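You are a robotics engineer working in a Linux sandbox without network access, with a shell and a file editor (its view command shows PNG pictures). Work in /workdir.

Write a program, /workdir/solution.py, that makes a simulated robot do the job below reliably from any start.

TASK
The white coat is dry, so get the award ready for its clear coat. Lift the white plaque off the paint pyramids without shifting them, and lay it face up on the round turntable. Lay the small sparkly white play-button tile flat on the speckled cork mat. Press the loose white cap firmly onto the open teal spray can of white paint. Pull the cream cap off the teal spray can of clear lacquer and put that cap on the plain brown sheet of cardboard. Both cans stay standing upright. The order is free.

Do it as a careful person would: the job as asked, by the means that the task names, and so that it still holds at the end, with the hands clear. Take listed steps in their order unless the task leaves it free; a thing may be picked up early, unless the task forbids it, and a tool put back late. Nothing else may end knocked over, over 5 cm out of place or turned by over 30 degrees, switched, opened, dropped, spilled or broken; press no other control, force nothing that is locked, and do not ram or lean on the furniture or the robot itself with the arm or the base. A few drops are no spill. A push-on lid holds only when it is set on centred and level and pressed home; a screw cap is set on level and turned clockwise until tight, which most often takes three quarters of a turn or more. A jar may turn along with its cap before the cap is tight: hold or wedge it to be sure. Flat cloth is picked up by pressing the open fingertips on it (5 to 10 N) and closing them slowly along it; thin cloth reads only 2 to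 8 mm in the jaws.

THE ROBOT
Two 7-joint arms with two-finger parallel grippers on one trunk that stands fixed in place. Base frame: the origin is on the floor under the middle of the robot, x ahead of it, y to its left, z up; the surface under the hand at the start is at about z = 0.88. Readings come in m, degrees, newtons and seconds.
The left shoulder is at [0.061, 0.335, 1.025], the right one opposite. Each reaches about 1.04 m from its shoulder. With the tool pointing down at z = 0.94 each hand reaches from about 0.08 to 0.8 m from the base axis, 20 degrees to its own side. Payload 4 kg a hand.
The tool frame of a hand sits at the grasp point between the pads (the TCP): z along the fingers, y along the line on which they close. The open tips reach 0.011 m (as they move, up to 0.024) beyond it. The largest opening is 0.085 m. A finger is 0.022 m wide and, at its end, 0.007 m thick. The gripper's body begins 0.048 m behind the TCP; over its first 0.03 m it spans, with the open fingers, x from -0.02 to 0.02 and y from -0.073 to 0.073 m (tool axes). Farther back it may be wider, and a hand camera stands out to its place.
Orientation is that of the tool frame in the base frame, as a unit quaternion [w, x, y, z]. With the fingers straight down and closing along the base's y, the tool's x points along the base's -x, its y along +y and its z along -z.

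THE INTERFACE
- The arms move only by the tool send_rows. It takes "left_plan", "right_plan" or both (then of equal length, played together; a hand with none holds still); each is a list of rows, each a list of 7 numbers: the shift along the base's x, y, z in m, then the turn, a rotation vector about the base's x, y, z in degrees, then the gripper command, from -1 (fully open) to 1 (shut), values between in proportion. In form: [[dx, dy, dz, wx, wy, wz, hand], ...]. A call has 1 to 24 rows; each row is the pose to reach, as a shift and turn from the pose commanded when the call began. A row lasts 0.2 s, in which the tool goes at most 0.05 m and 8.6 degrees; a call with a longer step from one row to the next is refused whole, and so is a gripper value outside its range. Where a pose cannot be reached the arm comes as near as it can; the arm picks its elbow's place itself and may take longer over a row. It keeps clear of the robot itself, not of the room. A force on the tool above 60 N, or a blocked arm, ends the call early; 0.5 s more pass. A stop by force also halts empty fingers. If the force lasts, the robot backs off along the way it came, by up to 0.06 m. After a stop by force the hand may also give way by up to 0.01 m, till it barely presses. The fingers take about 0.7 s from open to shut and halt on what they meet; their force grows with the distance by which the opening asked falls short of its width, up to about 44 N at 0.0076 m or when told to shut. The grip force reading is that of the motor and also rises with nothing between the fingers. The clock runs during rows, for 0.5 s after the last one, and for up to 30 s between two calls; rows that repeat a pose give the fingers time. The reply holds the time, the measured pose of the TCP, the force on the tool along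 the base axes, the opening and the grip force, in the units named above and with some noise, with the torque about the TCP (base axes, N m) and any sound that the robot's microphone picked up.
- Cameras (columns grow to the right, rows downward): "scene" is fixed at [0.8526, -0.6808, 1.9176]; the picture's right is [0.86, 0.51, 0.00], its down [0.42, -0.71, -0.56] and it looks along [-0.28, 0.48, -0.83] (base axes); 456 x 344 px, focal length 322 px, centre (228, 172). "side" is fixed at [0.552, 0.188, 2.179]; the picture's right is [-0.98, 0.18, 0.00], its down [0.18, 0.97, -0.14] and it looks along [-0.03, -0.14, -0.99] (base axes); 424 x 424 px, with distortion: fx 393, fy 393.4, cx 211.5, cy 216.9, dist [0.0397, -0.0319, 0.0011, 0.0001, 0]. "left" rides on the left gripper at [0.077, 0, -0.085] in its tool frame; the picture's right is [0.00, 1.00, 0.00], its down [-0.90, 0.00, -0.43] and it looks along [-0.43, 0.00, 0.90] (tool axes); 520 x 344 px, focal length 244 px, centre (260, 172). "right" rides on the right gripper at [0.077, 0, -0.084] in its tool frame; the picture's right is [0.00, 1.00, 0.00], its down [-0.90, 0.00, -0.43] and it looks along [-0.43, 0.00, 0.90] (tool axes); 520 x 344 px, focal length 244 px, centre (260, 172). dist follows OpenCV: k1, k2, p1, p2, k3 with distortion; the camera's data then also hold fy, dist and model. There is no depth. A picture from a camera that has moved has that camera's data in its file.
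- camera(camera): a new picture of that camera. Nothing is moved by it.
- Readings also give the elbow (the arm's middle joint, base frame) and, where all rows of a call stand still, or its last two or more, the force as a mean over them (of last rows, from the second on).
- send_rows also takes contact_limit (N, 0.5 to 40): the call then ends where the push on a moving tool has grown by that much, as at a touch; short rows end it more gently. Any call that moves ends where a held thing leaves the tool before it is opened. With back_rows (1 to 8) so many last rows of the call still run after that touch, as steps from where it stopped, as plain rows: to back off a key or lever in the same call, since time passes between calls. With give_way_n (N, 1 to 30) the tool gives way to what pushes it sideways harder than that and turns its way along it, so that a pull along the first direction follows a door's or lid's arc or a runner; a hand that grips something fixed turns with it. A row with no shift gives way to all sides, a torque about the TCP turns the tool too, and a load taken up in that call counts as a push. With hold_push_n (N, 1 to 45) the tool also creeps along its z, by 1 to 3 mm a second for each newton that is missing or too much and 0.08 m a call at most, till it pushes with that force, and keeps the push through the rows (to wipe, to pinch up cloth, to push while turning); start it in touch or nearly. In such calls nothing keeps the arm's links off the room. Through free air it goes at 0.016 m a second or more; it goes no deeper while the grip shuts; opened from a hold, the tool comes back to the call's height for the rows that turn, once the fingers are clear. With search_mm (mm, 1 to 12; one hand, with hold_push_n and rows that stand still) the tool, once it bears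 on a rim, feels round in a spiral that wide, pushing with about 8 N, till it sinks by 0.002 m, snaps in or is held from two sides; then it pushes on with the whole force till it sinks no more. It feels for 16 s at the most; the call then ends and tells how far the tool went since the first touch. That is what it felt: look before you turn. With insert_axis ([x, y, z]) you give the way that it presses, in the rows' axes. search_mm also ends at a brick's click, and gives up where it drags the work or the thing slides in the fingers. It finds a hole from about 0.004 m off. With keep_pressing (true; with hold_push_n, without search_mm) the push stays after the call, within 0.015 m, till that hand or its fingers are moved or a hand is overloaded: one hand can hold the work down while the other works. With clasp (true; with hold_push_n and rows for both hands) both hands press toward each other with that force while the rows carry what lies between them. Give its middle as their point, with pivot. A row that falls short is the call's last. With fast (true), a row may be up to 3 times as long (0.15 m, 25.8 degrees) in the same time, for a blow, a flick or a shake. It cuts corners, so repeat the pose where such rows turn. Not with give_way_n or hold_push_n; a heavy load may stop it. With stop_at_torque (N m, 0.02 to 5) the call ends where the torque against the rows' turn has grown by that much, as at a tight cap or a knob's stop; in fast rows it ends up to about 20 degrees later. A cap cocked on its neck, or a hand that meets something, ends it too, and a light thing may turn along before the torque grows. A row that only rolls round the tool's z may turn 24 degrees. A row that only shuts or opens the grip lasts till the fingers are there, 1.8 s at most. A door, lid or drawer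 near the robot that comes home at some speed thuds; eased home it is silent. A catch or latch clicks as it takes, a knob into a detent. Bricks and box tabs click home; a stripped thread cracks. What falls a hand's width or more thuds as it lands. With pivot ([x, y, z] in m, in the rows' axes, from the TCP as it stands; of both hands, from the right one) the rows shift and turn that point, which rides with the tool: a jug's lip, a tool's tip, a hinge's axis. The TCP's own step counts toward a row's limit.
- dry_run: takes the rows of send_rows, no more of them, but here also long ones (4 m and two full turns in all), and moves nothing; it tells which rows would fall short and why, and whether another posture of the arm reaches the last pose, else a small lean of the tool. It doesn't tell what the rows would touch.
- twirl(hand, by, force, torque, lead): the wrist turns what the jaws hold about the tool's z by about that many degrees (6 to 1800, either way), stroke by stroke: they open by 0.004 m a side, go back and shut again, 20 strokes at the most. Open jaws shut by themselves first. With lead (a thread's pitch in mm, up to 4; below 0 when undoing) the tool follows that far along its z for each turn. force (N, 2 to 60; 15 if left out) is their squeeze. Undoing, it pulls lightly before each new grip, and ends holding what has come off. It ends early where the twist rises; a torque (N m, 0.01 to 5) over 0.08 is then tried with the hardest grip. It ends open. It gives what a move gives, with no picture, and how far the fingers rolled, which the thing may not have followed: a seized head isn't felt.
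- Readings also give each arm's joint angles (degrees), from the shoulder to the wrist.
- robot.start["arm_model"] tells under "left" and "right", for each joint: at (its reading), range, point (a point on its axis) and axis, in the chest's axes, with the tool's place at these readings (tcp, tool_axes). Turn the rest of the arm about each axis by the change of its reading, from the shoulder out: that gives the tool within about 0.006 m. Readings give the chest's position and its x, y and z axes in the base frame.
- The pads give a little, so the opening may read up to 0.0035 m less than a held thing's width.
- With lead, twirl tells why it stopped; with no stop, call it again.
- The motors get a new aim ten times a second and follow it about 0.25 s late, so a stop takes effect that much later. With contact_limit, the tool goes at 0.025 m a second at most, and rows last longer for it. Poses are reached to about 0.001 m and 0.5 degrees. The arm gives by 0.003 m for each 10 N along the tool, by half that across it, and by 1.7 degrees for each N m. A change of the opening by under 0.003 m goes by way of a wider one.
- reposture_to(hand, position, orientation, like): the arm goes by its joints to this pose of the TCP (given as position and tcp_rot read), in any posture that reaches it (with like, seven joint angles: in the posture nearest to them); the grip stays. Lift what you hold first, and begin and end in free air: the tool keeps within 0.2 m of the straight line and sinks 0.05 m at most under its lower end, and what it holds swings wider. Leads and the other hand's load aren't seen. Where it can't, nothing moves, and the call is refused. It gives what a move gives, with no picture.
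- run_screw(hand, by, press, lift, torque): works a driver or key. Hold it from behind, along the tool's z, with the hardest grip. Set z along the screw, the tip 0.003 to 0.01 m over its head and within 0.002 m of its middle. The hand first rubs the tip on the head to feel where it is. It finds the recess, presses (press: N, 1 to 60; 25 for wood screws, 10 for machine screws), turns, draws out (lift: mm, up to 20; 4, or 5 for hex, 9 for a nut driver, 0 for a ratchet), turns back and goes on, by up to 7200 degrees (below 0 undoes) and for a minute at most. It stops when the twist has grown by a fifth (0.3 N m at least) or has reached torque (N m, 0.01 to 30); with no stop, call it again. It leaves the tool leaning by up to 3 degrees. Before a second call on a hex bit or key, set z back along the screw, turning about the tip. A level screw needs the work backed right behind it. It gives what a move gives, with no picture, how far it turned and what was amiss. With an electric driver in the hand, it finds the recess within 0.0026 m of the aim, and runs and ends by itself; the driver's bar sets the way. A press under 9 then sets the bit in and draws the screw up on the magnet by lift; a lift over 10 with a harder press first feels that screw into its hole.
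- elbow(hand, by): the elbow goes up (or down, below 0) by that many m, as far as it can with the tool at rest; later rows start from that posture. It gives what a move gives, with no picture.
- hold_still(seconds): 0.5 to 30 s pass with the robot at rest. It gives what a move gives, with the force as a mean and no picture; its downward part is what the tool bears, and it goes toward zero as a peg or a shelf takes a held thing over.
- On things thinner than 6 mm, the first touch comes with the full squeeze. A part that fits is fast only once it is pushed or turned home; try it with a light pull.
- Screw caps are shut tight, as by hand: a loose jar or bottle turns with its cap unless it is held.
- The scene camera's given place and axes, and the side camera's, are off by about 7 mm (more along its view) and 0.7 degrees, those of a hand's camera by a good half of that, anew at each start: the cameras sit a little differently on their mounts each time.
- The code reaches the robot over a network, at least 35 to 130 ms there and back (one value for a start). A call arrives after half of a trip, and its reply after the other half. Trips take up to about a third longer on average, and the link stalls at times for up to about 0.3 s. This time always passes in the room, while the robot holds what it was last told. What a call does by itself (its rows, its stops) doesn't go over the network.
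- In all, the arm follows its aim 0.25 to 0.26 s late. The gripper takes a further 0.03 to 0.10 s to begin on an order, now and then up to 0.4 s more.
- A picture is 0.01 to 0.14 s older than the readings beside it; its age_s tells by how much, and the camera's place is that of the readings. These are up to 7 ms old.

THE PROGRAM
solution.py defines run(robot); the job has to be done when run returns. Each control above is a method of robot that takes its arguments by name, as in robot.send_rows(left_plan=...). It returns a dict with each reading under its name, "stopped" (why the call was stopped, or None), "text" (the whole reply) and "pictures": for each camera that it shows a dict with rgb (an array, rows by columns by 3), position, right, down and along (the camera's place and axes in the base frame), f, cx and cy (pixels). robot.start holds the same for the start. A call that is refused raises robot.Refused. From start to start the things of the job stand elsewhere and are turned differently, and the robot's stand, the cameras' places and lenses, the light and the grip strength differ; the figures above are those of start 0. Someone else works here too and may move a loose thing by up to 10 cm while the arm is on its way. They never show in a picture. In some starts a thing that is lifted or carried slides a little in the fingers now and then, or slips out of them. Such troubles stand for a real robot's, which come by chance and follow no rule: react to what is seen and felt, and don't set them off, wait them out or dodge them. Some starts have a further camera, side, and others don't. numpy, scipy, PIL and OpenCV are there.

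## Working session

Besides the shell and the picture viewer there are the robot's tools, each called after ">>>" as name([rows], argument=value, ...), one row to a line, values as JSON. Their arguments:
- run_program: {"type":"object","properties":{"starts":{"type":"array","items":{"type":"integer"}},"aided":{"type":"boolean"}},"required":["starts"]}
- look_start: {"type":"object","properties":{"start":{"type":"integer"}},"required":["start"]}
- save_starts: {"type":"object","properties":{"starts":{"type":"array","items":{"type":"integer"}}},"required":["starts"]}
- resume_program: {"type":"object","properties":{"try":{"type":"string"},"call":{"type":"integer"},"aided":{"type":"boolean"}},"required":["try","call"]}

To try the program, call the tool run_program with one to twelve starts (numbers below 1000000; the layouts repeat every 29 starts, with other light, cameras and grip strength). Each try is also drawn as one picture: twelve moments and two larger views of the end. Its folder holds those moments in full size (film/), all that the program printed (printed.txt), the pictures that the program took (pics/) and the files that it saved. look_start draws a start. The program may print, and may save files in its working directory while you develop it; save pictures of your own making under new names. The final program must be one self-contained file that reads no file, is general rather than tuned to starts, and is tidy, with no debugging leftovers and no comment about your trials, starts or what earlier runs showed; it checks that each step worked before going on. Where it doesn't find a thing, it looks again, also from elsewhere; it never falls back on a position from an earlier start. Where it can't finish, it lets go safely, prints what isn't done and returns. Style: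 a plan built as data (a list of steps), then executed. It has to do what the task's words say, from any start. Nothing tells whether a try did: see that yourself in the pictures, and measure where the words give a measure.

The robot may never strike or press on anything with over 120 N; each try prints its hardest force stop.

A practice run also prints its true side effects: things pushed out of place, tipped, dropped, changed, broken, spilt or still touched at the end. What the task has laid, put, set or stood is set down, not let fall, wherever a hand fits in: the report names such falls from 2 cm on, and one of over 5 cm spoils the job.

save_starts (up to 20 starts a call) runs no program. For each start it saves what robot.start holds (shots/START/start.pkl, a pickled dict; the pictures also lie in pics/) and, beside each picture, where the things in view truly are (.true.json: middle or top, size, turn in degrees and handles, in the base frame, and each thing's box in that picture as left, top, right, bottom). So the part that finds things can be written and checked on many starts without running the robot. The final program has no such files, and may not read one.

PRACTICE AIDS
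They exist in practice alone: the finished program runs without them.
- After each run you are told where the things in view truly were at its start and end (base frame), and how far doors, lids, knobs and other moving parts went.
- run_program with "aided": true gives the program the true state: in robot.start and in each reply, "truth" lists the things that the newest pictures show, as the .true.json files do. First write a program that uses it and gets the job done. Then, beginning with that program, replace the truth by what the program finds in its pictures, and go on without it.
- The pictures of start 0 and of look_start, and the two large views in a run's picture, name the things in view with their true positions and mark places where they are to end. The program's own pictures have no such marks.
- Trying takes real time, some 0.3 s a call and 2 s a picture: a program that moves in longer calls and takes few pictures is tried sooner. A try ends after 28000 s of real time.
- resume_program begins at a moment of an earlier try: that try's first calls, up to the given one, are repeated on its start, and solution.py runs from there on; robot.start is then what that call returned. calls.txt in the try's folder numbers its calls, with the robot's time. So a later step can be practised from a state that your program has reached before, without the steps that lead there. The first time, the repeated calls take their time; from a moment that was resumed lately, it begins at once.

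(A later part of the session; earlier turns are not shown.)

```bash
cd /workdir/dev; cat p2_things.py p3b_eyes.py
```

```text
# ---------------------------------------------------------------- the things

def ring(z, a, b=None, squareness=2.0, face=90.0, middle=0.0, hole=False):
    """Points along a level edge, |x/a|^s + |y/b|^s = 1, in a thing's own axes.

    A row holds a point, its tangent and the normals of the two faces that meet
    there: the upright wall, and a face whose normal rises by `face` degrees.
    """
    angle = np.linspace(0, 2 * np.pi, 721)
    unit = np.column_stack([np.cos(angle), np.sin(angle)])
    line = unit * (a, b or a) / np.linalg.norm(unit, squareness, axis=1, keepdims=True)
    way = np.append(0, np.cumsum(np.linalg.norm(np.diff(line, axis=0), axis=1)))
    count = int(np.clip(way[-1] / 0.005, 24, 100))
    picks = np.searchsorted(way, (np.arange(count) + 0.5) * way[-1] / count)
    tangents = np.pad(line[picks + 1] - line[picks - 1], ((0, 0), (0, 1)))
    tangents /= np.linalg.norm(tangents, axis=1, keepdims=True)
    walls = np.cross(tangents, UP) * (-1 if hole else 1)
    faces = np.cos(np.radians(face)) * walls + np.sin(np.radians(face)) * UP
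    points = np.column_stack([line[picks] + (middle, 0), np.full(count, z)])
    return np.stack([points, tangents, walls, faces], axis=1)


@dataclass(eq=False)
class Thing:
    """A box of half sizes `half` or a cylinder of `radius`, with the edges that it shows."""
    name: str
    half: tuple
    radius: float
    height: float
    rings: tuple = ()
    patches: tuple = ()
    foot: np.ndarray = field(default_factory=lambda: UP * TABLE)
    rot: np.ndarray = field(default_factory=lambda: np.eye(3))
    found: bool = False
    fallen: bool = False

    @property
    def yaw(self):
        return bearing(self.rot[:, 0])

    @property
    def lean(self):
        return float(np.degrees(np.arccos(np.clip(self.rot[2, 2], -1, 1))))

    @property
    def middle(self):
        return self.point(z=self.height / 2)

    @property
    def size(self):
        """The radius of the ball that holds it."""
        return float(np.hypot(length(self.half) + self.radius, self.height / 2))

    @property
    def bottom(self):
        rises = np.abs(self.rot[2])
        return (self.middle[2] - rises @ (*self.half, self.height / 2)
                - self.radius * length(rises[:2]))

    @property
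    def top(self):
        return 2 * self.middle[2] - self.bottom

    def point(self, x=0.0, y=0.0, z=0.0):
        return self.foot + self.rot @ [x, y, z]

    def moved(self, step):
        """A copy, shifted by step[:3] and turned about its middle by step[3:]."""
        rot = turn(step[3:]) @ self.rot
        return replace(self, rot=rot, foot=self.middle + step[:3] - rot[:, 2] * self.height / 2)

    def place_like(self, other):
        self.foot, self.rot = other.foot, other.rot

    def beside(self, points):
        """How far points lie outside its walls; below 0 inside."""
        out = np.abs((points - self.foot) @ self.rot[:, :2]) - self.half
        return (np.linalg.norm(np.maximum(out, 0), axis=-1) + np.minimum(out.max(axis=-1), 0)
                - self.radius)

    def distance(self, points):
        beside = self.beside(points)
        beyond = np.abs((points - self.middle) @ self.rot[:, 2]) - self.height / 2
        outside = np.hypot(np.maximum(beside, 0), np.maximum(beyond, 0))
        return outside + np.minimum(np.maximum(beside, beyond), 0)

    def rim_points(self):
        return self.foot + np.concatenate(self.rings)[::2, 0] @ self.rot.T

    def outline(self, eye):
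        """The points and tangents of the edges that face an eye."""
        eye = (eye - self.foot) @ self.rot
        edges = np.concatenate(self.rings)
        toward = eye - edges[:, 0]
        toward /= np.linalg.norm(toward, axis=1, keepdims=True)
        edges = edges[np.einsum("nfk,nk->nf", edges[:, 2:], toward).max(axis=1) > 0.08, :2]
        if self.radius and length(eye[:2]) > 1.25 * self.radius:
            aside = np.degrees(np.arccos(self.radius / length(eye[:2])))
            flanks = [(self.radius * level(bearing(eye) + side * aside) + UP * z, UP)
                      for side in (-1, 1)
                      for z in np.arange(0.004, min(self.height, CAN_RIM) - 0.006, 0.005)]
            edges = np.concatenate([edges, flanks])
        return self.foot + edges[:, 0] @ self.rot.T, edges[:, 1] @ self.rot.T


CAN_RIM = 0.156
CAN_OF = {"white cap": "white can", "cream cap": "lacquer can"}
PYRAMID_HEIGHT = 0.047
WINDOW_MIDDLE, WINDOW_HALF = 0.029, (0.0275, 0.04)

# Colours, as logarithms: red over blue, their mean over green, brightness and speckle.
WHITE, CREAM = (0.01, -0.01, 5.2, -5.05), (0.16, -0.06, 5.15, -5.05)
TEAL, SPARKLY = (-0.07, -0.03, 4.3, -4.1), (-0.03, -0.01, 5.3, -3.7)
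CORK, BROWN, WOOD = (0.5, -0.065, 4.9, -4.2), (0.35, 0.0, 4.5, -4.6), (0.27, -0.05, 5.1, -4.7)
SHADE = np.array([0.05, 0.0, -0.35, 0.25])
COLOUR_SPREAD = (0.15, 0.04, 0.7, 0.9)


def top_patch(colour, z, a, b, middle=0.0):
    """Spots on a level face, each with its normal, and their colour."""
    steps = np.linspace(-1, 1, 5)
    return np.array([((middle + a * x, b * y, z), UP) for x, y in product(steps, steps)]), colour


def wall_patch(colour, radius, *heights):
    return np.array([(radius * level(angle) + UP * z, level(angle))
                     for angle, z in product(range(0, 360, 20), heights)]), colour


def slab(name, a, b, height, patch, squareness=60.0, more=()):
    return Thing(name, (a, b), 0.0, height, [ring(height, a, b, squareness), *more], [patch])


def plaque_shape():
    rings = [ring(z, *WINDOW_HALF, 5.1, face, WINDOW_MIDDLE, hole=True)
             for z, face in ((0.0192, 90), (0.0, -90))]
    return slab("plaque", 0.089, 0.073, 0.0192, top_patch(WHITE, 0.019, 0.03, 0.06, -0.045),
                more=[*rings, ring(0.0, 0.089, 0.073, 60.0, -90)])


def cap_rings(z):
    """The edges of a cap whose rim is at that height."""
    return [ring(z, 0.0325, face=-90), ring(z + 0.048, 0.0325, face=45), ring(z + 0.0508, 0.0305)]


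def cap_shape(name, colour):
    patches = [top_patch(colour, 0.0508, 0.018, 0.018), wall_patch(colour + SHADE, 0.0325, 0.025)]
    return Thing(name, (0, 0), 0.0325, 0.0508, cap_rings(0.0), patches)


@dataclass(eq=False)
class Can(Thing):
    """A spray can.  `home` is where it stood, while it is set aside."""
    colour: tuple = WHITE
    capped: bool = False
    home: np.ndarray = None

    def set_capped(self, capped):
        self.capped = capped
        self.rings = [ring(0.003, 0.033, face=-90), ring(0.121, 0.0333, face=0)]
        self.patches = [wall_patch(TEAL, 0.033, 0.01, 0.05, 0.11),
                        wall_patch(self.colour + SHADE / 2, 0.033, 0.137)]
        if capped:
            self.rings += [ring(0.151, 0.033, face=0), *cap_rings(CAN_RIM)]
            self.patches.append(top_patch(self.colour, 0.206, 0.018, 0.018))
        else:
            self.rings += [ring(0.152, 0.0328, face=50), ring(0.1972, 0.0074)]
        return self


@dataclass(eq=False)
class Heap:
    """An obstacle with upright walls; a row of `walls` holds a wall's normal and offset."""
    walls: np.ndarray
    top: float

    def distance(self, points):
        beside = (points[..., :2] @ self.walls[:, :2].T + self.walls[:, 2]).max(axis=-1)
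        return np.maximum(beside, points[..., 2] - self.top)


def pads(arm):
    """The outline of a hand's finger pads, as its own camera sees them."""
    tip, inner = tip_reach(arm.opening), arm.opening / 2 + 0.00025
    lines = [((0.0084, inner + 0.0015, tip), (0.0084, inner + 0.006, tip), 6),
             ((0.008, inner, tip), (-0.007, inner, tip), 8),
             ((-0.011, inner, tip - 0.005), (-0.011, inner, tip - 0.033), 12),
             ((0.0084, inner + 0.0082, tip - 0.002), (0.0084, inner + 0.0082, tip - 0.009), 5)]
    rows = np.array([(point, np.subtract(b, a), -UP, -UP)
                     for a, b, count in lines for point in np.linspace(a, b, count)])
    return Thing("pads", (0, 0), 0.0, 0.0, [rows, rows * (1, -1, 1)], [], arm.position, arm.rot)


def the_things():
    """In the order of the search: the capped can first, as an open can's outline fits it too."""
    return {thing.name: thing for thing in (
        Can("lacquer can", (0, 0), 0.033, 0.206, colour=CREAM).set_capped(True),
        Can("white can", (0, 0), 0.033, 0.206, colour=WHITE).set_capped(False),
        Thing("turntable", (0, 0), 0.12, 0.028, [ring(0.028, 0.12)],
              [top_patch(WOOD, 0.028, 0.045, 0.045)]),
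        replace(plaque_shape(), foot=UP * (TABLE + PYRAMID_HEIGHT)),
        cap_shape("white cap", WHITE),
        slab("tile", 0.045, 0.0326, 0.0055, top_patch(SPARKLY, 0.006, 0.038, 0.026), 16.0),
        slab("mat", 0.1145, 0.11, 0.005, top_patch(CORK, 0.005, 0.095, 0.095)),
        slab("cardboard", 0.1005, 0.097, 0.001, top_patch(BROWN, 0.001, 0.08, 0.08)),
        cap_shape("cream cap", CREAM))}


# ------------------------------------------------------------------ the eyes

def red_bag(views):
    """The big red bag of rags, from where all the views show red just above the table."""
    axes = np.arange(0.3, 1.2, 0.005), np.arange(-1.1, 0.9, 0.005), [TABLE + 0.02]
    grid = np.stack(np.meshgrid(*axes), axis=-1)[:, :, 0]
    red, seen = np.zeros((2, *grid.shape[:2]))
    for view in views:
        mask = np.uint8(255) * ((view.colours - view.camera.cast) @ (0.5, 1, 0, 0) > 0.55)
        mask = cv2.morphologyEx(mask, cv2.MORPH_CLOSE, np.ones((15, 15), np.uint8))
        usable = sample(view.usable, view.pixels(grid)) > 250
        seen += usable
        red += usable & (sample(mask, view.pixels(grid)) > 127)
    _, labels, sizes, _ = cv2.connectedComponentsWithStats(np.uint8((red > 0) & (red == seen)))
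    return [Heap(ConvexHull(grid[labels == label, :2]).equations, TABLE + 0.27)
            for label in range(1, len(sizes)) if sizes[label, cv2.CC_STAT_AREA] > 250]


class Eyes:
    """Keeps the things' places up to date from the hand cameras' pictures."""
    STILL_THERE, FOUND, SURE = 0.32, 0.43, 0.55

    def __init__(self, link, arms, things):
        self.link, self.arms, self.things = link, arms, things
        self.cameras = {name: Camera() for name in arms}
        self.table_edge = WORK_AREA[0][0]

    def picture(self, arm):
        return self.link.call("camera", camera=arm.name)["pictures"][arm.name]

    def view(self, arm, picture=None):
        """A view of the table, past whatever the hand holds."""
        return View(picture or self.picture(arm), self.cameras[arm.name], arm, self.things.values(),
                    [arm.load.thing] if arm.load else [])

    def survey(self, views, wanted):
        """Find the cameras' true poses, and the wanted things, in views of the whole table."""
        pad_views = [calibrate_on_pads([view for view in views if view.camera is camera])
                     for camera in self.cameras.values()]
        for thing in wanted:
            thing.found = False
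        chart = Chart(views, *WORK_AREA)
        for thing in wanted:
            self.adopt(thing, self.fits(thing, chart), self.FOUND)
        found = [thing for thing in wanted if thing.found]
        adjust([thing for thing in found if thing.height > 0.002], views, pad_views)
        self.table_edge = min((thing.foot[0] - thing.radius - 0.02 for thing in found),
                              default=self.table_edge)

    @staticmethod
    def adopt(thing, fits, needed):
        """Take over the best of the fits (score, copy), if it is good enough."""
        score, fit = max(fits, key=lambda pair: pair[0], default=(0, None))
        if score >= needed:
            thing.place_like(fit)
            thing.found = True
        return score >= needed

    def others(self, thing):
        return [other for other in self.things.values() if other.found and other.name != thing.name]

    def stances(self, thing):
        """Copies of a thing in the ways that it may rest."""
        if not thing.fallen:
            return [thing]
        heights = {TABLE} | {other.top for other in self.others(thing)
                             if 0.01 < other.height < 0.03}
        if thing.name == "plaque":
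            heights |= {TABLE + 0.014, TABLE + PYRAMID_HEIGHT}
        leans = (0, 90) if thing.height < 0.1 and thing.radius else (0,)
        copies = [replace(thing, rot=turn([0, lean, 0])) for lean in leans]
        return [replace(each, foot=each.foot + UP * (z - each.bottom))
                for each, z in product(copies, heights)]

    def rested(self, thing):
        """The thing, set on the sheet or mat that lies under its middle."""
        if thing.fallen and thing.bottom < TABLE + 0.006:
            tops = [other.top for other in self.others(thing)
                    if other.top < TABLE + 0.007 and other.beside(thing.middle) < 0]
            return replace(thing, foot=thing.foot + UP * (max([TABLE, *tops]) - thing.bottom))
        return thing

    def could_rest(self, thing):
        """Whether a thing would be over the table, within no other and, if it fell, borne up."""
        others = [other for other in self.others(thing) if other.height > 0.002]
        borne = thing.bottom < TABLE + 0.006 or thing.name == "plaque" or not thing.fallen or any(
            other.distance(thing.middle) < thing.size for other in others)
        points = np.vstack([thing.middle, thing.rim_points()])
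        return (borne and thing.middle[0] > self.table_edge - 0.03
                and all(other.distance(points).min() > -0.007 for other in others))

    def fits(self, thing, chart):
        """The likely places of a thing on a chart, each with its rating."""
        guesses = [self.rested(guess) for stance in self.stances(thing)
                   for guess in chart.guesses(stance, 4)]
        fits = [settle(guess, chart.views, sliding(guess, 0.003))
                for guess in guesses if self.could_rest(guess)]
        return [(rating(fit, chart.views), fit) for fit in fits]

    def look(self, arm, thing):
        """Take a picture, and place the thing by it; gives whether it was seen."""
        views = [self.view(arm)]
        for other in self.others(thing):
            held = any(each.holds(other) for each in self.arms.values())
            if other.height > 0.015 and not held and self.has_left(other, views):
                around = Chart.around(other.middle, 0.13, views)
                self.adopt(other, self.fits(other, around), self.SURE)
        near = settle(thing, views, sliding(thing, 0.003))
        score = rating(near, views)
        fits = self.fits(thing, Chart.around(thing.middle, 0.13, views))
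        return (self.adopt(thing, fits, max(score + 0.05, self.FOUND))
                or self.adopt(thing, [(score, near)], self.STILL_THERE))

    def has_left(self, thing, views):
        points = thing.outline(views[0].eye)[0]
        return (views[0].shows(points, thing).mean() > 0.6
                and rating(settle(thing, views, sliding(thing, 0.002)), views) < self.STILL_THERE)

    @staticmethod
    def leaning(thing, angles):
        """Copies of a thing that lean by these angles to all sides, clear of the table."""
        upright = replace(thing, rot=turn(UP * thing.yaw) if thing.lean > 45 else thing.rot)
        upright.foot = upright.foot + thing.middle - upright.middle
        leans = [(0, 0, 0), *(angle * level(way) for angle in angles for way in range(0, 360, 45))]
        copies = [upright.moved(np.array([0, 0, 0, *lean])) for lean in leans]
        return [replace(each, foot=each.foot + UP * max(TABLE - each.bottom, 0)) for each in copies]

    def search(self, thing, chart):
        """Look for a lost thing.  One that fell may lean, and a cap may be on its can."""
        views, fits = chart.views, sorted(self.fits(thing, chart), key=lambda pair: -pair[0])
        if thing.fallen:
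            angles = (25, 50, 75) if thing.name in CAN_OF else (8, 18)
            starts = [[fit, *self.leaning(fit, angles)] for _, fit in fits[:4]]
            starts += [self.leaning(replace(thing, foot=can.point(z=CAN_RIM), rot=np.eye(3)),
                                    (12, 30))
                       for can in self.others(thing) if CAN_OF.get(thing.name) == can.name]
            freedom = np.diag([0.005] * 3 + [np.degrees(0.005 / thing.size)] * 3)
            tilted = [best_fit(copies, views, freedom) for copies in starts]
            fits += [(rating(fit, views) - 0.04, fit) for fit in tilted
                     if fit.bottom > TABLE - 0.005
                     and (fit.bottom > TABLE + 0.1 or self.could_rest(fit))]
        else:
            unmoved = settle(thing, views, sliding(thing, 0.003))
            fits.append((rating(unmoved, views), unmoved))
        return self.adopt(thing, fits, self.FOUND)

    def look_in_hand(self, arm):
        """See how the load sits in the fingers."""
        views = [View(self.picture(arm), self.cameras[arm.name], arm, [])]
        thing, steps, was_loose = arm.load.thing, slipping(arm), arm.load.loose
        starts = [thing.moved(x * steps[0] + z * steps[2])
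                  for x, z in product((0, -2.5, 2.5), repeat=2)]
        starts += [replace(thing, foot=thing.foot - UP * drop) for drop in (0.014, 0.021, 0.028)
                   if drop < thing.height]
        shifted = best_fit(starts, views, steps[:3])
        turned = best_fit([thing, shifted], views, steps)
        fits = [(edge_rating(shifted, views), shifted), (edge_rating(turned, views) - 0.07, turned)]
        if self.adopt(thing, fits, self.STILL_THERE):
            arm.hold(thing)
        if arm.load.loose and not was_loose:
            raise Slip(f"the {thing.name} has slid far in the fingers")
```

```bash
cd /workdir/dev; cat p3_eyes.py; cat p8_body.py mk_tests.py build.sh brief.sh ed.py; cat p9_log.py
```

```text
# ------------------------------------------------------------------ pictures

def sample(image, pixels):
    """The image at a two-dimensional array of pixel positions."""
    return cv2.remap(image, (pixels - 0.5).astype(np.float32), None, cv2.INTER_LINEAR,
                     borderMode=cv2.BORDER_REPLICATE)


def colours_of(shades):
    red, green, blue = np.moveaxis(shades, -1, 0)
    colours = np.dstack([red - blue, (red + blue) / 2 - green, (red + green + blue) / 3])
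    smooth = cv2.GaussianBlur(colours, (0, 0), 1.5)
    warmth, tint, _ = np.moveaxis(colours - smooth, -1, 0)
    speckle = cv2.medianBlur(np.sqrt(warmth ** 2 / 2 + 2 * tint ** 2), 5)
    return np.dstack([smooth, np.log(speckle + 0.003)])


@dataclass
class Camera:
    """What is learnt of a hand camera: the step from its given pose, and its colour cast."""
    mount: np.ndarray = field(default_factory=lambda: np.zeros(6))
    cast: np.ndarray = field(default_factory=lambda: np.zeros(4))


class View:
    """A picture from a hand camera, with what is known to hide parts of it."""
    REACH = 22

    def __init__(self, picture, camera, arm, things, hiding=()):
        self.shades = np.log(np.asarray(picture["rgb"], np.float32) + 16)
        self.colours = colours_of(self.shades)
        self.given_eye = np.array(picture["position"], float)
        self.given_axes = np.column_stack([picture[key] for key in ("right", "down", "along")])
        self.focal, self.centre = picture["f"], np.array([picture["cx"], picture["cy"]])
        self.camera, self.things = camera, things
        self.hulls = arm.hulls() + [thing.rim_points() for thing in hiding]
        self.pads, self.balls = pads(arm), arm.partner.balls_now()
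        self.update()

    def update(self):
        """Take over the camera's newest correction, and mask the gripper."""
        self.eye = self.given_eye + self.given_axes @ self.camera.mount[:3]
        self.axes = self.given_axes @ turn(self.camera.mount[3:])
        self.usable = np.zeros(self.shades.shape[:2], np.uint8)
        self.usable[2:-2, 2:-2] = 255
        for hull in self.hulls:
            corners = cv2.convexHull(self.pixels(hull).astype(np.int32))
            cv2.fillConvexPoly(self.usable, corners, 0)
            cv2.polylines(self.usable, [corners], True, 0, 7)

    def pixels(self, points):
        local = (points - self.eye) @ self.axes
        return self.centre + self.focal * local[..., :2] / np.maximum(local[..., 2:], 1e-3)

    def shows(self, points, thing):
        """Which points of a thing are in the picture, with nothing known before them."""
        shown = sample(self.usable, self.pixels(points)[None])[0] > 250
        rays = points[shown] - self.eye
        reach = np.linalg.norm(rays, axis=1, keepdims=True)
        rays /= reach

        def passing(middles, radii):
            along = rays @ (middles - self.eye).T
            near = np.sum((middles - self.eye) ** 2, axis=1) - along ** 2 < radii ** 2
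            return along, near & (along > 0) & (along < reach + radii)

        hidden = passing(self.balls[:, :3], self.balls[:, 3] + 0.004)[1].any(axis=1)
        for blocker in self.things:
            if (not blocker.found or blocker.name == thing.name
                    or blocker.top < thing.bottom + 0.003):
                continue
            along, near = passing(blocker.middle[None], blocker.size)
            near = near[:, 0]
            if near.any() and blocker.distance(thing.middle) > 0:
                depths = along[near] + np.linspace(-1, 1, 31) * blocker.size
                gaps = blocker.distance(self.eye + rays[near, None] * depths[..., None])
                hidden[near] |= np.any((gaps < 0.002) & (depths < reach[near] - 0.008), axis=1)
        shown[shown] = ~hidden
        return shown

    def likeness(self, thing, spots, colour):
        """For each spot that is in view and not washed out, how like that colour it is."""
        points, normals = thing.foot + spots[:, 0] @ thing.rot.T, spots[:, 1] @ thing.rot.T
        toward = self.eye - points
        seen = sample(self.colours, self.pixels(points)[None])[0] - self.camera.cast
        shown = np.sum(toward * normals, axis=1) > 0.15 * np.linalg.norm(toward, axis=1)
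        shown &= self.shows(points, thing) & (seen[:, 2] < 5.56)
        return np.exp(-0.5 * np.sum(((seen[shown] - colour) / COLOUR_SPREAD) ** 2, axis=1))

    def edges(self, thing):
        """What the picture shows across a thing's outline.

        For each point in view: how far a step of the thing, and one of the camera, moves it
        across the outline, and the strength and exact place of each edge within REACH pixels.
        """
        points, tangents = thing.outline(self.eye)
        shown = self.shows(points, thing) if len(points) else []
        points, tangents = points[shown], tangents[shown]
        if not len(points):
            return *np.zeros((2, 0, 6)), *np.zeros((2, 0, 2 * self.REACH + 1))
        pixels = self.pixels(points)
        slopes = np.dstack([self.pixels(points + step) - pixels
                            for step in 1e-5 * np.eye(3)]) / 1e-5
        along = np.einsum("npk,nk->np", slopes, tangents)
        along /= np.linalg.norm(along, axis=1, keepdims=True)
        across = along[:, ::-1] * (1, -1)
        offsets = np.arange(-self.REACH - 2, self.REACH + 3)
        lines = pixels[:, None] + offsets[:, None] * across[:, None]
        strips = np.array([sample(self.shades, lines + aside * along[:, None])
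                           for aside in range(-3, 4)])
        mean = strips.mean(axis=0)
        step = np.linalg.norm(mean[:, 2:] - mean[:, :-2], axis=2)
        clutter = np.linalg.norm(strips[2:] - strips[:-2], axis=3).mean(axis=0)[:, 2:-2]
        before, at, after = step[:, :-2], step[:, 1:-1], step[:, 2:]
        sharp = at - minimum_filter1d(step, 7, axis=1)[:, 1:-1]
        peaks = (at >= before) & (at > after) & (sample(self.usable, lines[:, 2:-2]) > 0)
        strength = peaks * sharp / (sharp + clutter + 0.03)
        bulge = np.maximum(4 * at - 2 * (before + after), 1e-6)
        place = offsets[2:-2] + peaks * (after - before) / bulge
        push = np.einsum("npk,np->nk", slopes, across)
        by_thing = np.hstack([push, np.radians(np.cross(points - thing.middle, push))])
        by_camera = -np.hstack([push @ self.axes,
                                np.radians(np.cross(points - self.eye, push)) @ self.axes])
        return by_thing, by_camera, strength, place


# ------------------------------------------------------------ fitting shapes

def all_edges(thing, views):
    return [np.concatenate(parts) for parts in zip(*(view.edges(thing) for view in views))]


def nearest_edges(strength, place, width):
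    """For each point the weight and place of the edge that most likely belongs to it."""
    weights = strength * np.exp(-0.5 * (place / width) ** 2)
    best = np.arange(len(weights)), weights.argmax(axis=1)
    return weights[best], place[best]


def settle(thing, views, freedom):
    """The thing, moved onto the edges near it.  The rows of `freedom` are likely steps."""
    dice, gone = np.random.default_rng(0), np.zeros(len(freedom))
    offsets = np.arange(-2 * View.REACH, 2 * View.REACH + 1) / 2
    for share, width in ((1.0, 2.5), (0.35, 1.5), (0.12, 1.0)):
        by_thing, _, strength, place = all_edges(thing, views)
        fits = np.zeros((len(strength), len(offsets)), np.float32)
        for column in range(strength.shape[1]):
            rows = np.nonzero(strength[:, column] > 0.05)[0]
            spread = np.exp(-0.5 * ((place[rows, column, None] - offsets) / width) ** 2)
            fits[rows] = np.maximum(fits[rows], strength[rows, column, None] * spread)
        fits[:, [0, -1]] = 0
        steps = share * dice.normal(size=(60 * len(freedom) ** 2, len(freedom)))
        steps[0] = 0
        columns = np.rint(2 * (steps @ freedom @ by_thing.T + View.REACH)).astype(int)
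        gains = fits[np.arange(len(fits)), np.clip(columns, 0, len(offsets) - 1)].sum(axis=1)
        step = steps[np.argmax(gains - 0.5 * np.sum((gone + steps) ** 2, axis=1))]
        thing, gone = thing.moved(step @ freedom), gone + step
    for width in (1.5, 1.0):
        by_thing, _, strength, place = all_edges(thing, views)
        weights, offsets = nearest_edges(strength, place, width)
        slopes = by_thing @ freedom.T
        step = np.linalg.solve(slopes.T * weights @ slopes + np.eye(len(freedom)),
                               slopes.T @ (weights * offsets) - gone)
        thing, gone = thing.moved(step @ freedom), gone + step
    return thing


def sliding(thing, shift):
    """Likely steps of a thing that keeps its height and lean."""
    steps = np.diag([shift, shift, 0, 0, 0, np.degrees(shift / thing.size)])
    return steps[[0, 1]] if thing.radius and abs(thing.rot[2, 2]) > 0.999 else steps[[0, 1, 5]]


def slipping(arm):
    """Likely steps of a thing between the fingers."""
    shifts, turns = arm.rot * (0.003, 0.0015, 0.003), arm.rot * (1.0, 5.0, 1.0)
    return np.block([[shifts.T, np.zeros((3, 3))], [np.zeros((3, 3)), turns.T]])


def colour_rating(thing, views):
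    patches = [np.concatenate([view.likeness(thing, *patch) for view in views])
               for patch in thing.patches]
    return min([1.0] + [(likeness.sum() + 2) / (len(likeness) + 3) for likeness in patches])


def edge_rating(thing, views):
    _, _, strength, place = all_edges(thing, views)
    return nearest_edges(strength, place, 1.5)[0].sum() / (len(strength) + 10)


def rating(thing, views):
    """How well edges and colours bear out a thing's place, from 0 to 1."""
    return edge_rating(thing, views) * min(colour_rating(thing, views) / 0.5, 1.0)


def best_fit(starts, views, freedom):
    fits = [settle(start, views, freedom) for start in starts]
    fits = sorted(fits, key=lambda fit: -edge_rating(fit, views))[:3]
    return max((settle(fit, views, freedom) for fit in fits),
               key=lambda fit: edge_rating(fit, views))


class Chart:
    """The edges that some views show on level planes over a part of the table."""
    CELL, MARGIN = 0.003, 54

    def __init__(self, views, low, high):
        self.views, self.planes = views, {}
        margin = self.CELL * self.MARGIN
        axes = [np.arange(a - margin, b + margin, self.CELL) for a, b in zip(low, high)]
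        self.grid = np.stack(np.meshgrid(*axes, [0.0], indexing="ij"), axis=-1)[:, :, 0]

    @classmethod
    def around(cls, point, reach, views):
        return cls(views, point[:2] - reach, point[:2] + reach)

    def plane(self, z):
        """The mean edge in each cell, as a vector at twice the angle of its normal."""
        if z not in self.planes:
            total, count = 0.0, 0.4
            for view in self.views:
                pixels = view.pixels(self.grid + UP * z)
                shades = sample(view.shades, pixels)
                usable = cv2.erode(sample(view.usable, pixels), None) > 250
                x, y = (cv2.Sobel(shades, -1, *order) / 4 for order in ((0, 1), (1, 0)))
                x, y = (slope - cv2.GaussianBlur(slope, (0, 0), 2.0) for slope in (x, y))
                xx, xy, yy = (np.einsum("ijc,ijc->ij", *pair) for pair in ((x, x), (x, y), (y, y)))
                size = np.sqrt(xx + yy + 1e-9)
                total += usable * (xx - yy + 2j * xy) / (size * (size + 0.1))
                count += usable
            edges = (total / count).astype(np.complex64)
            self.planes[z] = cv2.GaussianBlur(np.dstack([edges.real, edges.imag]), (0, 0), 0.7)
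        return self.planes[z]

    def match(self, thing):
        """For each place of the thing's middle, how well its rings lie on edges."""
        edges = np.concatenate(thing.rings)[:, :2] @ thing.rot.T
        points, tangents = edges[:, 0] + thing.foot, edges[:, 1]
        if thing.lean > 45:
            points, tangents = thing.outline(thing.middle + 0.25 * UP)
        points = points - thing.middle * (1, 1, 0)
        normals = (tangents[:, 1] - 1j * tangents[:, 0]) ** 2
        cells = np.rint(points[:, :2] / self.CELL).astype(int) + self.MARGIN
        layers, total = np.rint(points[:, 2] / 0.005), 0.0
        for layer in np.unique(layers):
            pattern = np.zeros((2 * self.MARGIN + 1,) * 2, np.complex64)
            np.add.at(pattern, tuple(cells[layers == layer].T), normals[layers == layer])
            pattern = np.dstack([pattern.real, pattern.imag])
            total += cv2.matchTemplate(self.plane(0.005 * layer), pattern, cv2.TM_CCORR)
        return total / len(points)

    def guesses(self, thing, count):
        """The most likely places and turns of a thing that keeps its height and lean."""
        steps = sliding(thing, 0.007)
        full = 360 if len(thing.rings) > 1 and not thing.radius else 180
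        yaws = np.arange(0, full, steps[2, 5]) if len(steps) == 3 else [0.0]
        turned = [thing.moved(np.array([0, 0, 0, 0, 0, yaw])) for yaw in yaws]
        matches = np.array([self.match(each) for each in turned])
        best = matches.max(axis=0)
        peaks = np.argwhere((best == maximum_filter(best, 7)) & (best > 0.06))
        found = []
        for row, column in sorted(peaks, key=lambda cell: -best[tuple(cell)])[:8 * count]:
            each = turned[matches[:, row, column].argmax()]
            shift = self.grid[row + self.MARGIN, column + self.MARGIN] - each.middle * (1, 1, 0)
            each = replace(each, foot=each.foot + shift)
            found.append((best[row, column] * colour_rating(each, self.views), each))
        return [each for _, each in sorted(found, key=lambda pair: -pair[0])[:count]]


def calibrate_on_pads(views):
    """Find a camera's place from its own finger pads; gives the picture that shows them best."""
    camera, lit = views[0].camera, copy(views[0])
    lit.shades, lit.hulls = np.max([view.shades for view in views], axis=0), []
    lit.balls, lit.things = np.zeros((0, 4)), []
    lit.update()
    freedom = np.pad((lit.axes * (0.003, 0.003, 0.004)).T, ((0, 0), (0, 3)))
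    fits = [replace(lit.pads, foot=lit.pads.foot + depth * lit.axes[:, 2])
            for depth in np.linspace(-0.016, 0.016, 5)]
    for _ in range(2):
        fits = [settle(fit, [lit], freedom) for fit in fits]
    best = max(fits, key=lambda fit: rating(fit, [lit]))
    camera.mount[:3] = (lit.pads.foot - best.foot) @ lit.axes
    colours = np.concatenate([view.colours[view.usable > 0] for view in views])
    bright = colours[colours[:, 2] > np.percentile(colours[:, 2], 65)]
    camera.cast[:2] = np.median(bright[:, :2], axis=0)
    for view in (lit, *views):
        view.update()
    return lit


def adjust(things, views, pad_views):
    """Fit the cameras' poses and the things' places to all the views together."""
    cameras = [view.camera for view in pad_views]
    columns = {id(each): slice(6 * k, 6 * k + 6) for k, each in enumerate([*cameras, *things])}
    spreads = np.concatenate([np.tile((0.003, 0.003, 0.007, 0.3, 0.3, 0.3), len(cameras)),
                              *(sliding(thing, 0.01).sum(axis=0) + 1e-7 for thing in things)])
    sights = [(view, thing, 1.0) for view, thing in product(views, things)]
    sights += [(view, view.pads, 8.0) for view in pad_views]
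    for width in (4.0, 3.0, 2.0, 1.5, 1.2, 1.0):
        normal = np.diag(spreads ** -2.0)
        pull = -normal @ np.concatenate([*(camera.mount for camera in cameras),
                                         np.zeros(6 * len(things))])
        for view, thing, trust in sights:
            by_thing, by_camera, strength, place = view.edges(thing)
            weights, offsets = nearest_edges(strength, place, width)
            slopes = np.zeros((len(weights), len(spreads)))
            slopes[:, columns[id(view.camera)]] = by_camera
            if id(thing) in columns:
                slopes[:, columns[id(thing)]] = by_thing
            normal += trust * slopes.T * weights @ slopes / width ** 2
            pull += trust * slopes.T @ (weights * offsets) / width ** 2
        step = np.linalg.solve(normal, pull)
        for camera in cameras:
            camera.mount += step[columns[id(camera)]]
        for thing in things:
            thing.place_like(thing.moved(step[columns[id(thing)]]))
        for view in (*views, *pad_views):
            view.update()
_survey=Job.survey
def _drop(self,arm):
    """let the load fall, as in a slip"""
    thing=arm.load.thing; arm.load=None; arm.set_opening(OPEN); thing.found,thing.fallen=False,True
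    arm.go(arm.drawn_in(arm.pose.backed(0.06)),step=0.02)
def _staged(self):
    _survey(self)
    here=np.array([*self.link.robot.start['left_position'],*self.link.robot.start['right_position']])
    key=min(_MODES,key=lambda k:length(here-k)); mode=_MODES[key] if length(here-key)<0.014 else 'none'; print('MODE',mode)
    T=self.things; L,R=self.arms['left'],self.arms['right']
    if mode in('side','upside'):
        cap=T['white cap']; self.mover.park(R)
        self.take(L,cap,lambda:self.round_grasps(L,cap,0.028,[(0,50.0),(0.2,60.0)])); self.lift(L,0.03); self.put_aside(L,(90.0,-90.0))
        if mode=='upside':
            self.take(L,cap,lambda:[g for g in self.righting_grasps(L,cap) if g.place.args in((0,50.0,0),(0,60.0,0),(180,-40.0,0))]); self.lift(L,0.03); self.put_aside(L,(180.0,))
        cap.found,cap.fallen=False,True
    if mode.startswith('capdrop'):
        cap=T['white cap']; self.mover.park(R); can=T['white can']
        self.take(L,cap,lambda:self.capping_grasps(L,cap,can)); self.lift(L,0.03); self.bring_beside(L,can)
        if mode=='capdrop_over':
            L.go(L.load.resting_on(can.point(z=CAN_RIM),L.pose.heading).raised(0.06),step=0.015)
        if mode=='capdrop_low':
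            for h in(0.06,0.025): L.go(L.load.resting_on(can.point(z=CAN_RIM),L.pose.heading).raised(h),step=0.015)
        if mode=='capdrop_half':
            L.go(L.load.resting_on(can.point(z=CAN_RIM),L.pose.heading).raised(0.06).shifted(-0.03*level(L.pose.heading)),step=0.015)
        _drop(self,L)
    if mode.startswith('plaque'):
        share=float(mode[6:]); p=T['plaque']; tt=T['turntable']; self.mover.park(L)
        self.take(R,p,lambda:self.plaque_grasps(R,p),(tt,self.pyramids)); self.lift(R,0.022)
        R.go(R.pose.shifted(share*(tt.foot-p.foot)*(1,1,0)),step=0.02); _drop(self,R)
    if mode=='can':
        can=T['lacquer can']; self.mover.park(L)
        self.take(R,can,lambda:self.can_grasps(R,can)); can.home=can.foot; self.lift(R,0.008); _drop(self,R)
    if mode.startswith('cream'):
        can=T['lacquer can']; cap=T['cream cap']; self.mover.park(L); self.pull_cap_off(R,cap,can)
        if mode=='cream_half': R.go(R.pose.shifted(-0.035*level(R.pose.heading)),step=0.015)
        _drop(self,R)
    if mode=='moved':
        dice=np.random.default_rng(int(here.sum()*1e4))
        def shift(t):
            for _ in range(50):
                d=dice.uniform(0.07,0.1)*level(dice.uniform(0,360))
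                if all(o is t or o.height<0.01 or o.distance(t.middle+d)>0.04+t.radius for o in self.mover.obstacles() if not isinstance(o,Heap)): break
            t.foot=t.foot+d; print('SHIFT',t.name,d.round(3))
        for n in('white can','mat','turntable','cardboard','lacquer can','tile','white cap'): shift(T[n])
    print('STAGED')
Job.survey=_staged
import pickle,sys
modes=eval(sys.argv[1]); key={}
for s,m in modes.items():
    st=pickle.load(open(f'/workdir/shots/{s}/start.pkl','rb')); key[tuple(round(v,2) for v in [*st['left_position'],*st['right_position']])]=m
open('p8_tests.py','w').write(f'\n\n_MODES={key!r}\n'+open('p8_body.py').read())
cd /workdir/dev; cat p0_head.py p1_arm.py p2_things.py p3_eyes.py p3b_eyes.py p4_job.py $@ > ../solution.py; python3 -m pyflakes ../solution.py 2>/dev/null | head; python3 -c "
import ast;ast.parse(open('/workdir/solution.py').read())"; wc -l ../solution.py
# brief.sh RUN FROM TO : compact trace
sed -n "$2,$3p" /workdir/runs/$1/trace.txt | grep -v "^ *[0-9.]* . \(set_opening<let_go\|go<trim\|go<take\|go<close_in\|go<set_down\)" | sed -e 's/F\[[^]]*\] //' -e 's/ need [0-9.]*//' -e 's/^\(#[0-9]*\) camera \([lr]\)[a-z]* \([a-z_]*\)[a-z_<]* /\1 \2 \3 /' -e 's/\(<[a-z_]*<[a-z_]*<[a-z_]*\)<[a-z_<]*/\1/' | cut -c1-${4:-170}
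def sub(f,a,b,n=1):
    s=open('/workdir/dev/'+f).read(); assert a in s,(f,a); assert n==0 or s.count(a)==1,(f,a,s.count(a)); open('/workdir/dev/'+f,'w').write(s.replace(a,b))
def between(f,a,b,new):
    s=open('/workdir/dev/'+f).read(); i=s.index(a); j=s.index(b,i+1) if b else len(s); open('/workdir/dev/'+f,'w').write(s[:i]+new+s[j:])

# ---- development logging
import pickle, sys, traceback, time
_LOG=[]; _TXT=open('trace.txt','w'); _TRUE={}
_NAMES={'painted plaque':'plaque','turntable plate':'turntable','opal play button':'tile','cork mat':'mat','white paint spray can':'white can','lacquer spray can':'lacquer can','cardboard scrap':'cardboard'}
_call=Link.call
def _who():
    who=[]; f=sys._getframe(2); tag=None
    while f and len(who)<6:
        if f.f_code.co_name not in('send','run','_run','<genexpr>','<lambda>','<listcomp>','view','attempt','work','execute','carry_out','_w') and f.f_code.co_filename==_logged.__code__.co_filename:
            who.append(f.f_code.co_name)
            if tag is None and f.f_code.co_name in('look','find'): tag=f.f_locals['thing'].name
            if tag is None and f.f_code.co_name=='look_in_hand': tag=f.f_locals['arm'].load.thing.name
        f=f.f_back
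    return '<'.join(who),tag
def _note(truth):
    mv=''
    for t in truth or []:
        k=_NAMES.get(t['name'])
        if t['name']=='spray can cap' and t['centre'][1]>-0.9: k='white cap' if t['centre'][1]>-0.09 else 'cream cap'
        if t['name']=='paint pyramid' or not k or 'centre' not in t: continue
        old=_TRUE.get(k); _TRUE[k]=t
        if old and length(np.subtract(old['centre'],t['centre']))>0.0025: mv+=f" [{k} {old['centre']}->{t['centre']} yaw {t.get('yaw')} tilt {t.get('tilt')}]"
    return mv
def _elbow(h):
    arm=_JOB[0].arms[h]; w,ide=arm.wrist_and_elbow(arm.measured_pose(arm.pose.heading)); el=arm.reading('elbow')
    P=np.array([end+s*(el-end) for end in(w,arm.shoulder) for s in np.linspace(0.1,1,10)])
    gap=min([t.distance(P).min() for t in _JOB[0].mover.obstacles()]+[P[:,2].min()-TABLE])-0.052
    return 'sag%.2f,gap%.3f'%(ide[2]-el[2],gap)
def _logged(self,control,**a):
    who,tag=_who()
    r=_call(self,control,**a); R=self.readings
    if control=='camera':
        p=dict(r['pictures'][a['camera']]); p['png']=cv2.imencode('.png',p.pop('rgb')[...,::-1])[1]
        _LOG.append(dict(cam=a['camera'],pic=p,truth=r.get('truth'),read={k:v for k,v in R.items() if k not in('pictures','truth','text')},who=who,tag=tag,v2=True,
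            belief={n:(t.foot,t.rot,t.found,t.fallen,getattr(t,'capped',None)) for n,t in _JOB[0].things.items()},cams={h:(c.mount.copy(),c.cast.copy()) for h,c in _JOB[0].eyes.cameras.items()}))
        print(f"#{len(_LOG)-1} camera {a['camera']} {who} {tag}{_note(r.get('truth'))}",file=_TXT)
    elif control=='dry_run':
        if 'short' in r['text']: print('   dry',who,r['text'][:200],file=_TXT)
    else:
        for h in ('left','right'):
            if f'{h}_plan' in a or a.get('hand')==h or control=='hold_still':
                n=len(a.get(f'{h}_plan',[])); ps=_JOB[0].arms[h].measured_pose(_JOB[0].arms[h].pose.heading)
                print(f"{R['time']:6.1f} {h[0].upper()} {who} n{n} p{R[h+'_position']} h{ps.heading:.0f} t{ps.tilt:.0f} F{R[h+'_force']} op{R[h+'_opening']} J{[int(j) for j in R[h+'_joint angles']]} E{_elbow(h)} {r.get('heard') or ''} {(r['stopped'] or '')[:100]}",file=_TXT)
    _TXT.flush()
    return r
Link.call=_logged
def _state(t):
    s=f"{t.name} mid {np.round(t.middle,4).tolist()} yaw {t.yaw:.0f} lean {t.lean:.1f}"
    if t.name in _TRUE:
        e=(t.middle-_TRUE[t.name]['centre'])*1000; s+=f" err {e[0]:.1f},{e[1]:.1f},{e[2]:.1f} truetilt {_TRUE[t.name].get('tilt')}"
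    return s
_adopt=Eyes.adopt
def _adopt_logged(thing,fits,needed):
    before=thing.middle; ok=_adopt(thing,fits,needed); who=sys._getframe(1).f_code.co_name
    sc=' '.join('%.2f'%s for s in (sorted([s for s,_ in fits],reverse=True)[:3] if who!='look_in_hand' else [s for s,_ in fits]))
    if ok or who!='look' or needed!=max(needed,0.4) or needed==Eyes.SURE: print(f"   = {who} {'OK' if ok else 'FAIL'} [{sc}] need {needed:.2f} moved {length(thing.middle-before)*1000:.1f} {_state(thing)}",file=_TXT)
    return ok
Eyes.adopt=staticmethod(_adopt_logged)
_print=print
def print(*a,**k):
    _print(*a,**k) if 'file' in k or not str(a[0]).startswith('Done') else None
    if 'file' not in k: _print('>>',*a,file=_TXT)
_JOB=[]; _init=Job.__init__
def _init2(self,robot): _JOB.append(self); _init(self,robot)
Job.__init__=_init2
_run=run
def run(robot):
    _note(robot.start.get('truth'))
    for c,p in robot.start['pictures'].items():
        p=dict(p); p['png']=cv2.imencode('.png',p.pop('rgb')[...,::-1])[1]
        _LOG.append(dict(cam=c,pic=p,truth=robot.start.get('truth'),read={k:v for k,v in robot.start.items() if k not in('pictures','truth','text')},who='start',tag=None))
    try: _run(robot)
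    except Exception:
        traceback.print_exc(file=_TXT); _print(traceback.format_exc()[-500:])
    finally:
        _print('cpu',time.process_time(),file=_TXT); _TXT.close(); pickle.dump(_LOG,open('log.pkl','wb'))
```

```bash
cd /workdir/dev; mkdir -p bak6; cp p*.py bak6/; grep -n ">>" ../runs/022_start144/trace.txt | cut -c1-200; echo; grep -n ">>" ../runs/022_start124/trace.txt | cut -c1-200; for d in ../runs/022_start*; do echo $d $(grep -o "gap[-0-9.]*" $d/trace.txt | sed 's/gap//' | sort -n | head -1); done
```

```text
77:>> Trouble: the tile has slipped from the fingers.
105:>> Trouble: the tile has slipped from the fingers.
160:>> Trouble: the left hand gets no hold of the tile.
197:>> Trouble: the tile has slipped from the fingers.
226:>> Trouble: the tile has slipped from the fingers.
275:>> Trouble: the tile has slipped from the fingers.
513:>> Done: press the white cap onto the can of white paint
514:>> Done: lay the tile on the cork mat
515:>> Done: lay the plaque on the turntable
516:>> Done: pull the cream cap off the can of lacquer
517:>> Done: put the cream cap on the cardboard
518:>> Done: leave the can of lacquer standing in its place

41:>> Trouble: the white cap has slipped from the fingers.
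383:>> Done: press the white cap onto the can of white paint
384:>> Done: lay the tile on the cork mat
385:>> Done: lay the plaque on the turntable
386:>> Done: pull the cream cap off the can of lacquer
387:>> Done: put the cream cap on the cardboard
388:>> Done: leave the can of lacquer standing in its place
../runs/022_start115 0.066
../runs/022_start119 0.071
../runs/022_start124 0.065
../runs/022_start125 0.065
../runs/022_start131 0.069
../runs/022_start133 0.072
../runs/022_start135 0.066
../runs/022_start139 0.066
../runs/022_start142 0.066
../runs/022_start143 0.066
../runs/022_start144 0.039
../runs/022_start173 0.067
```

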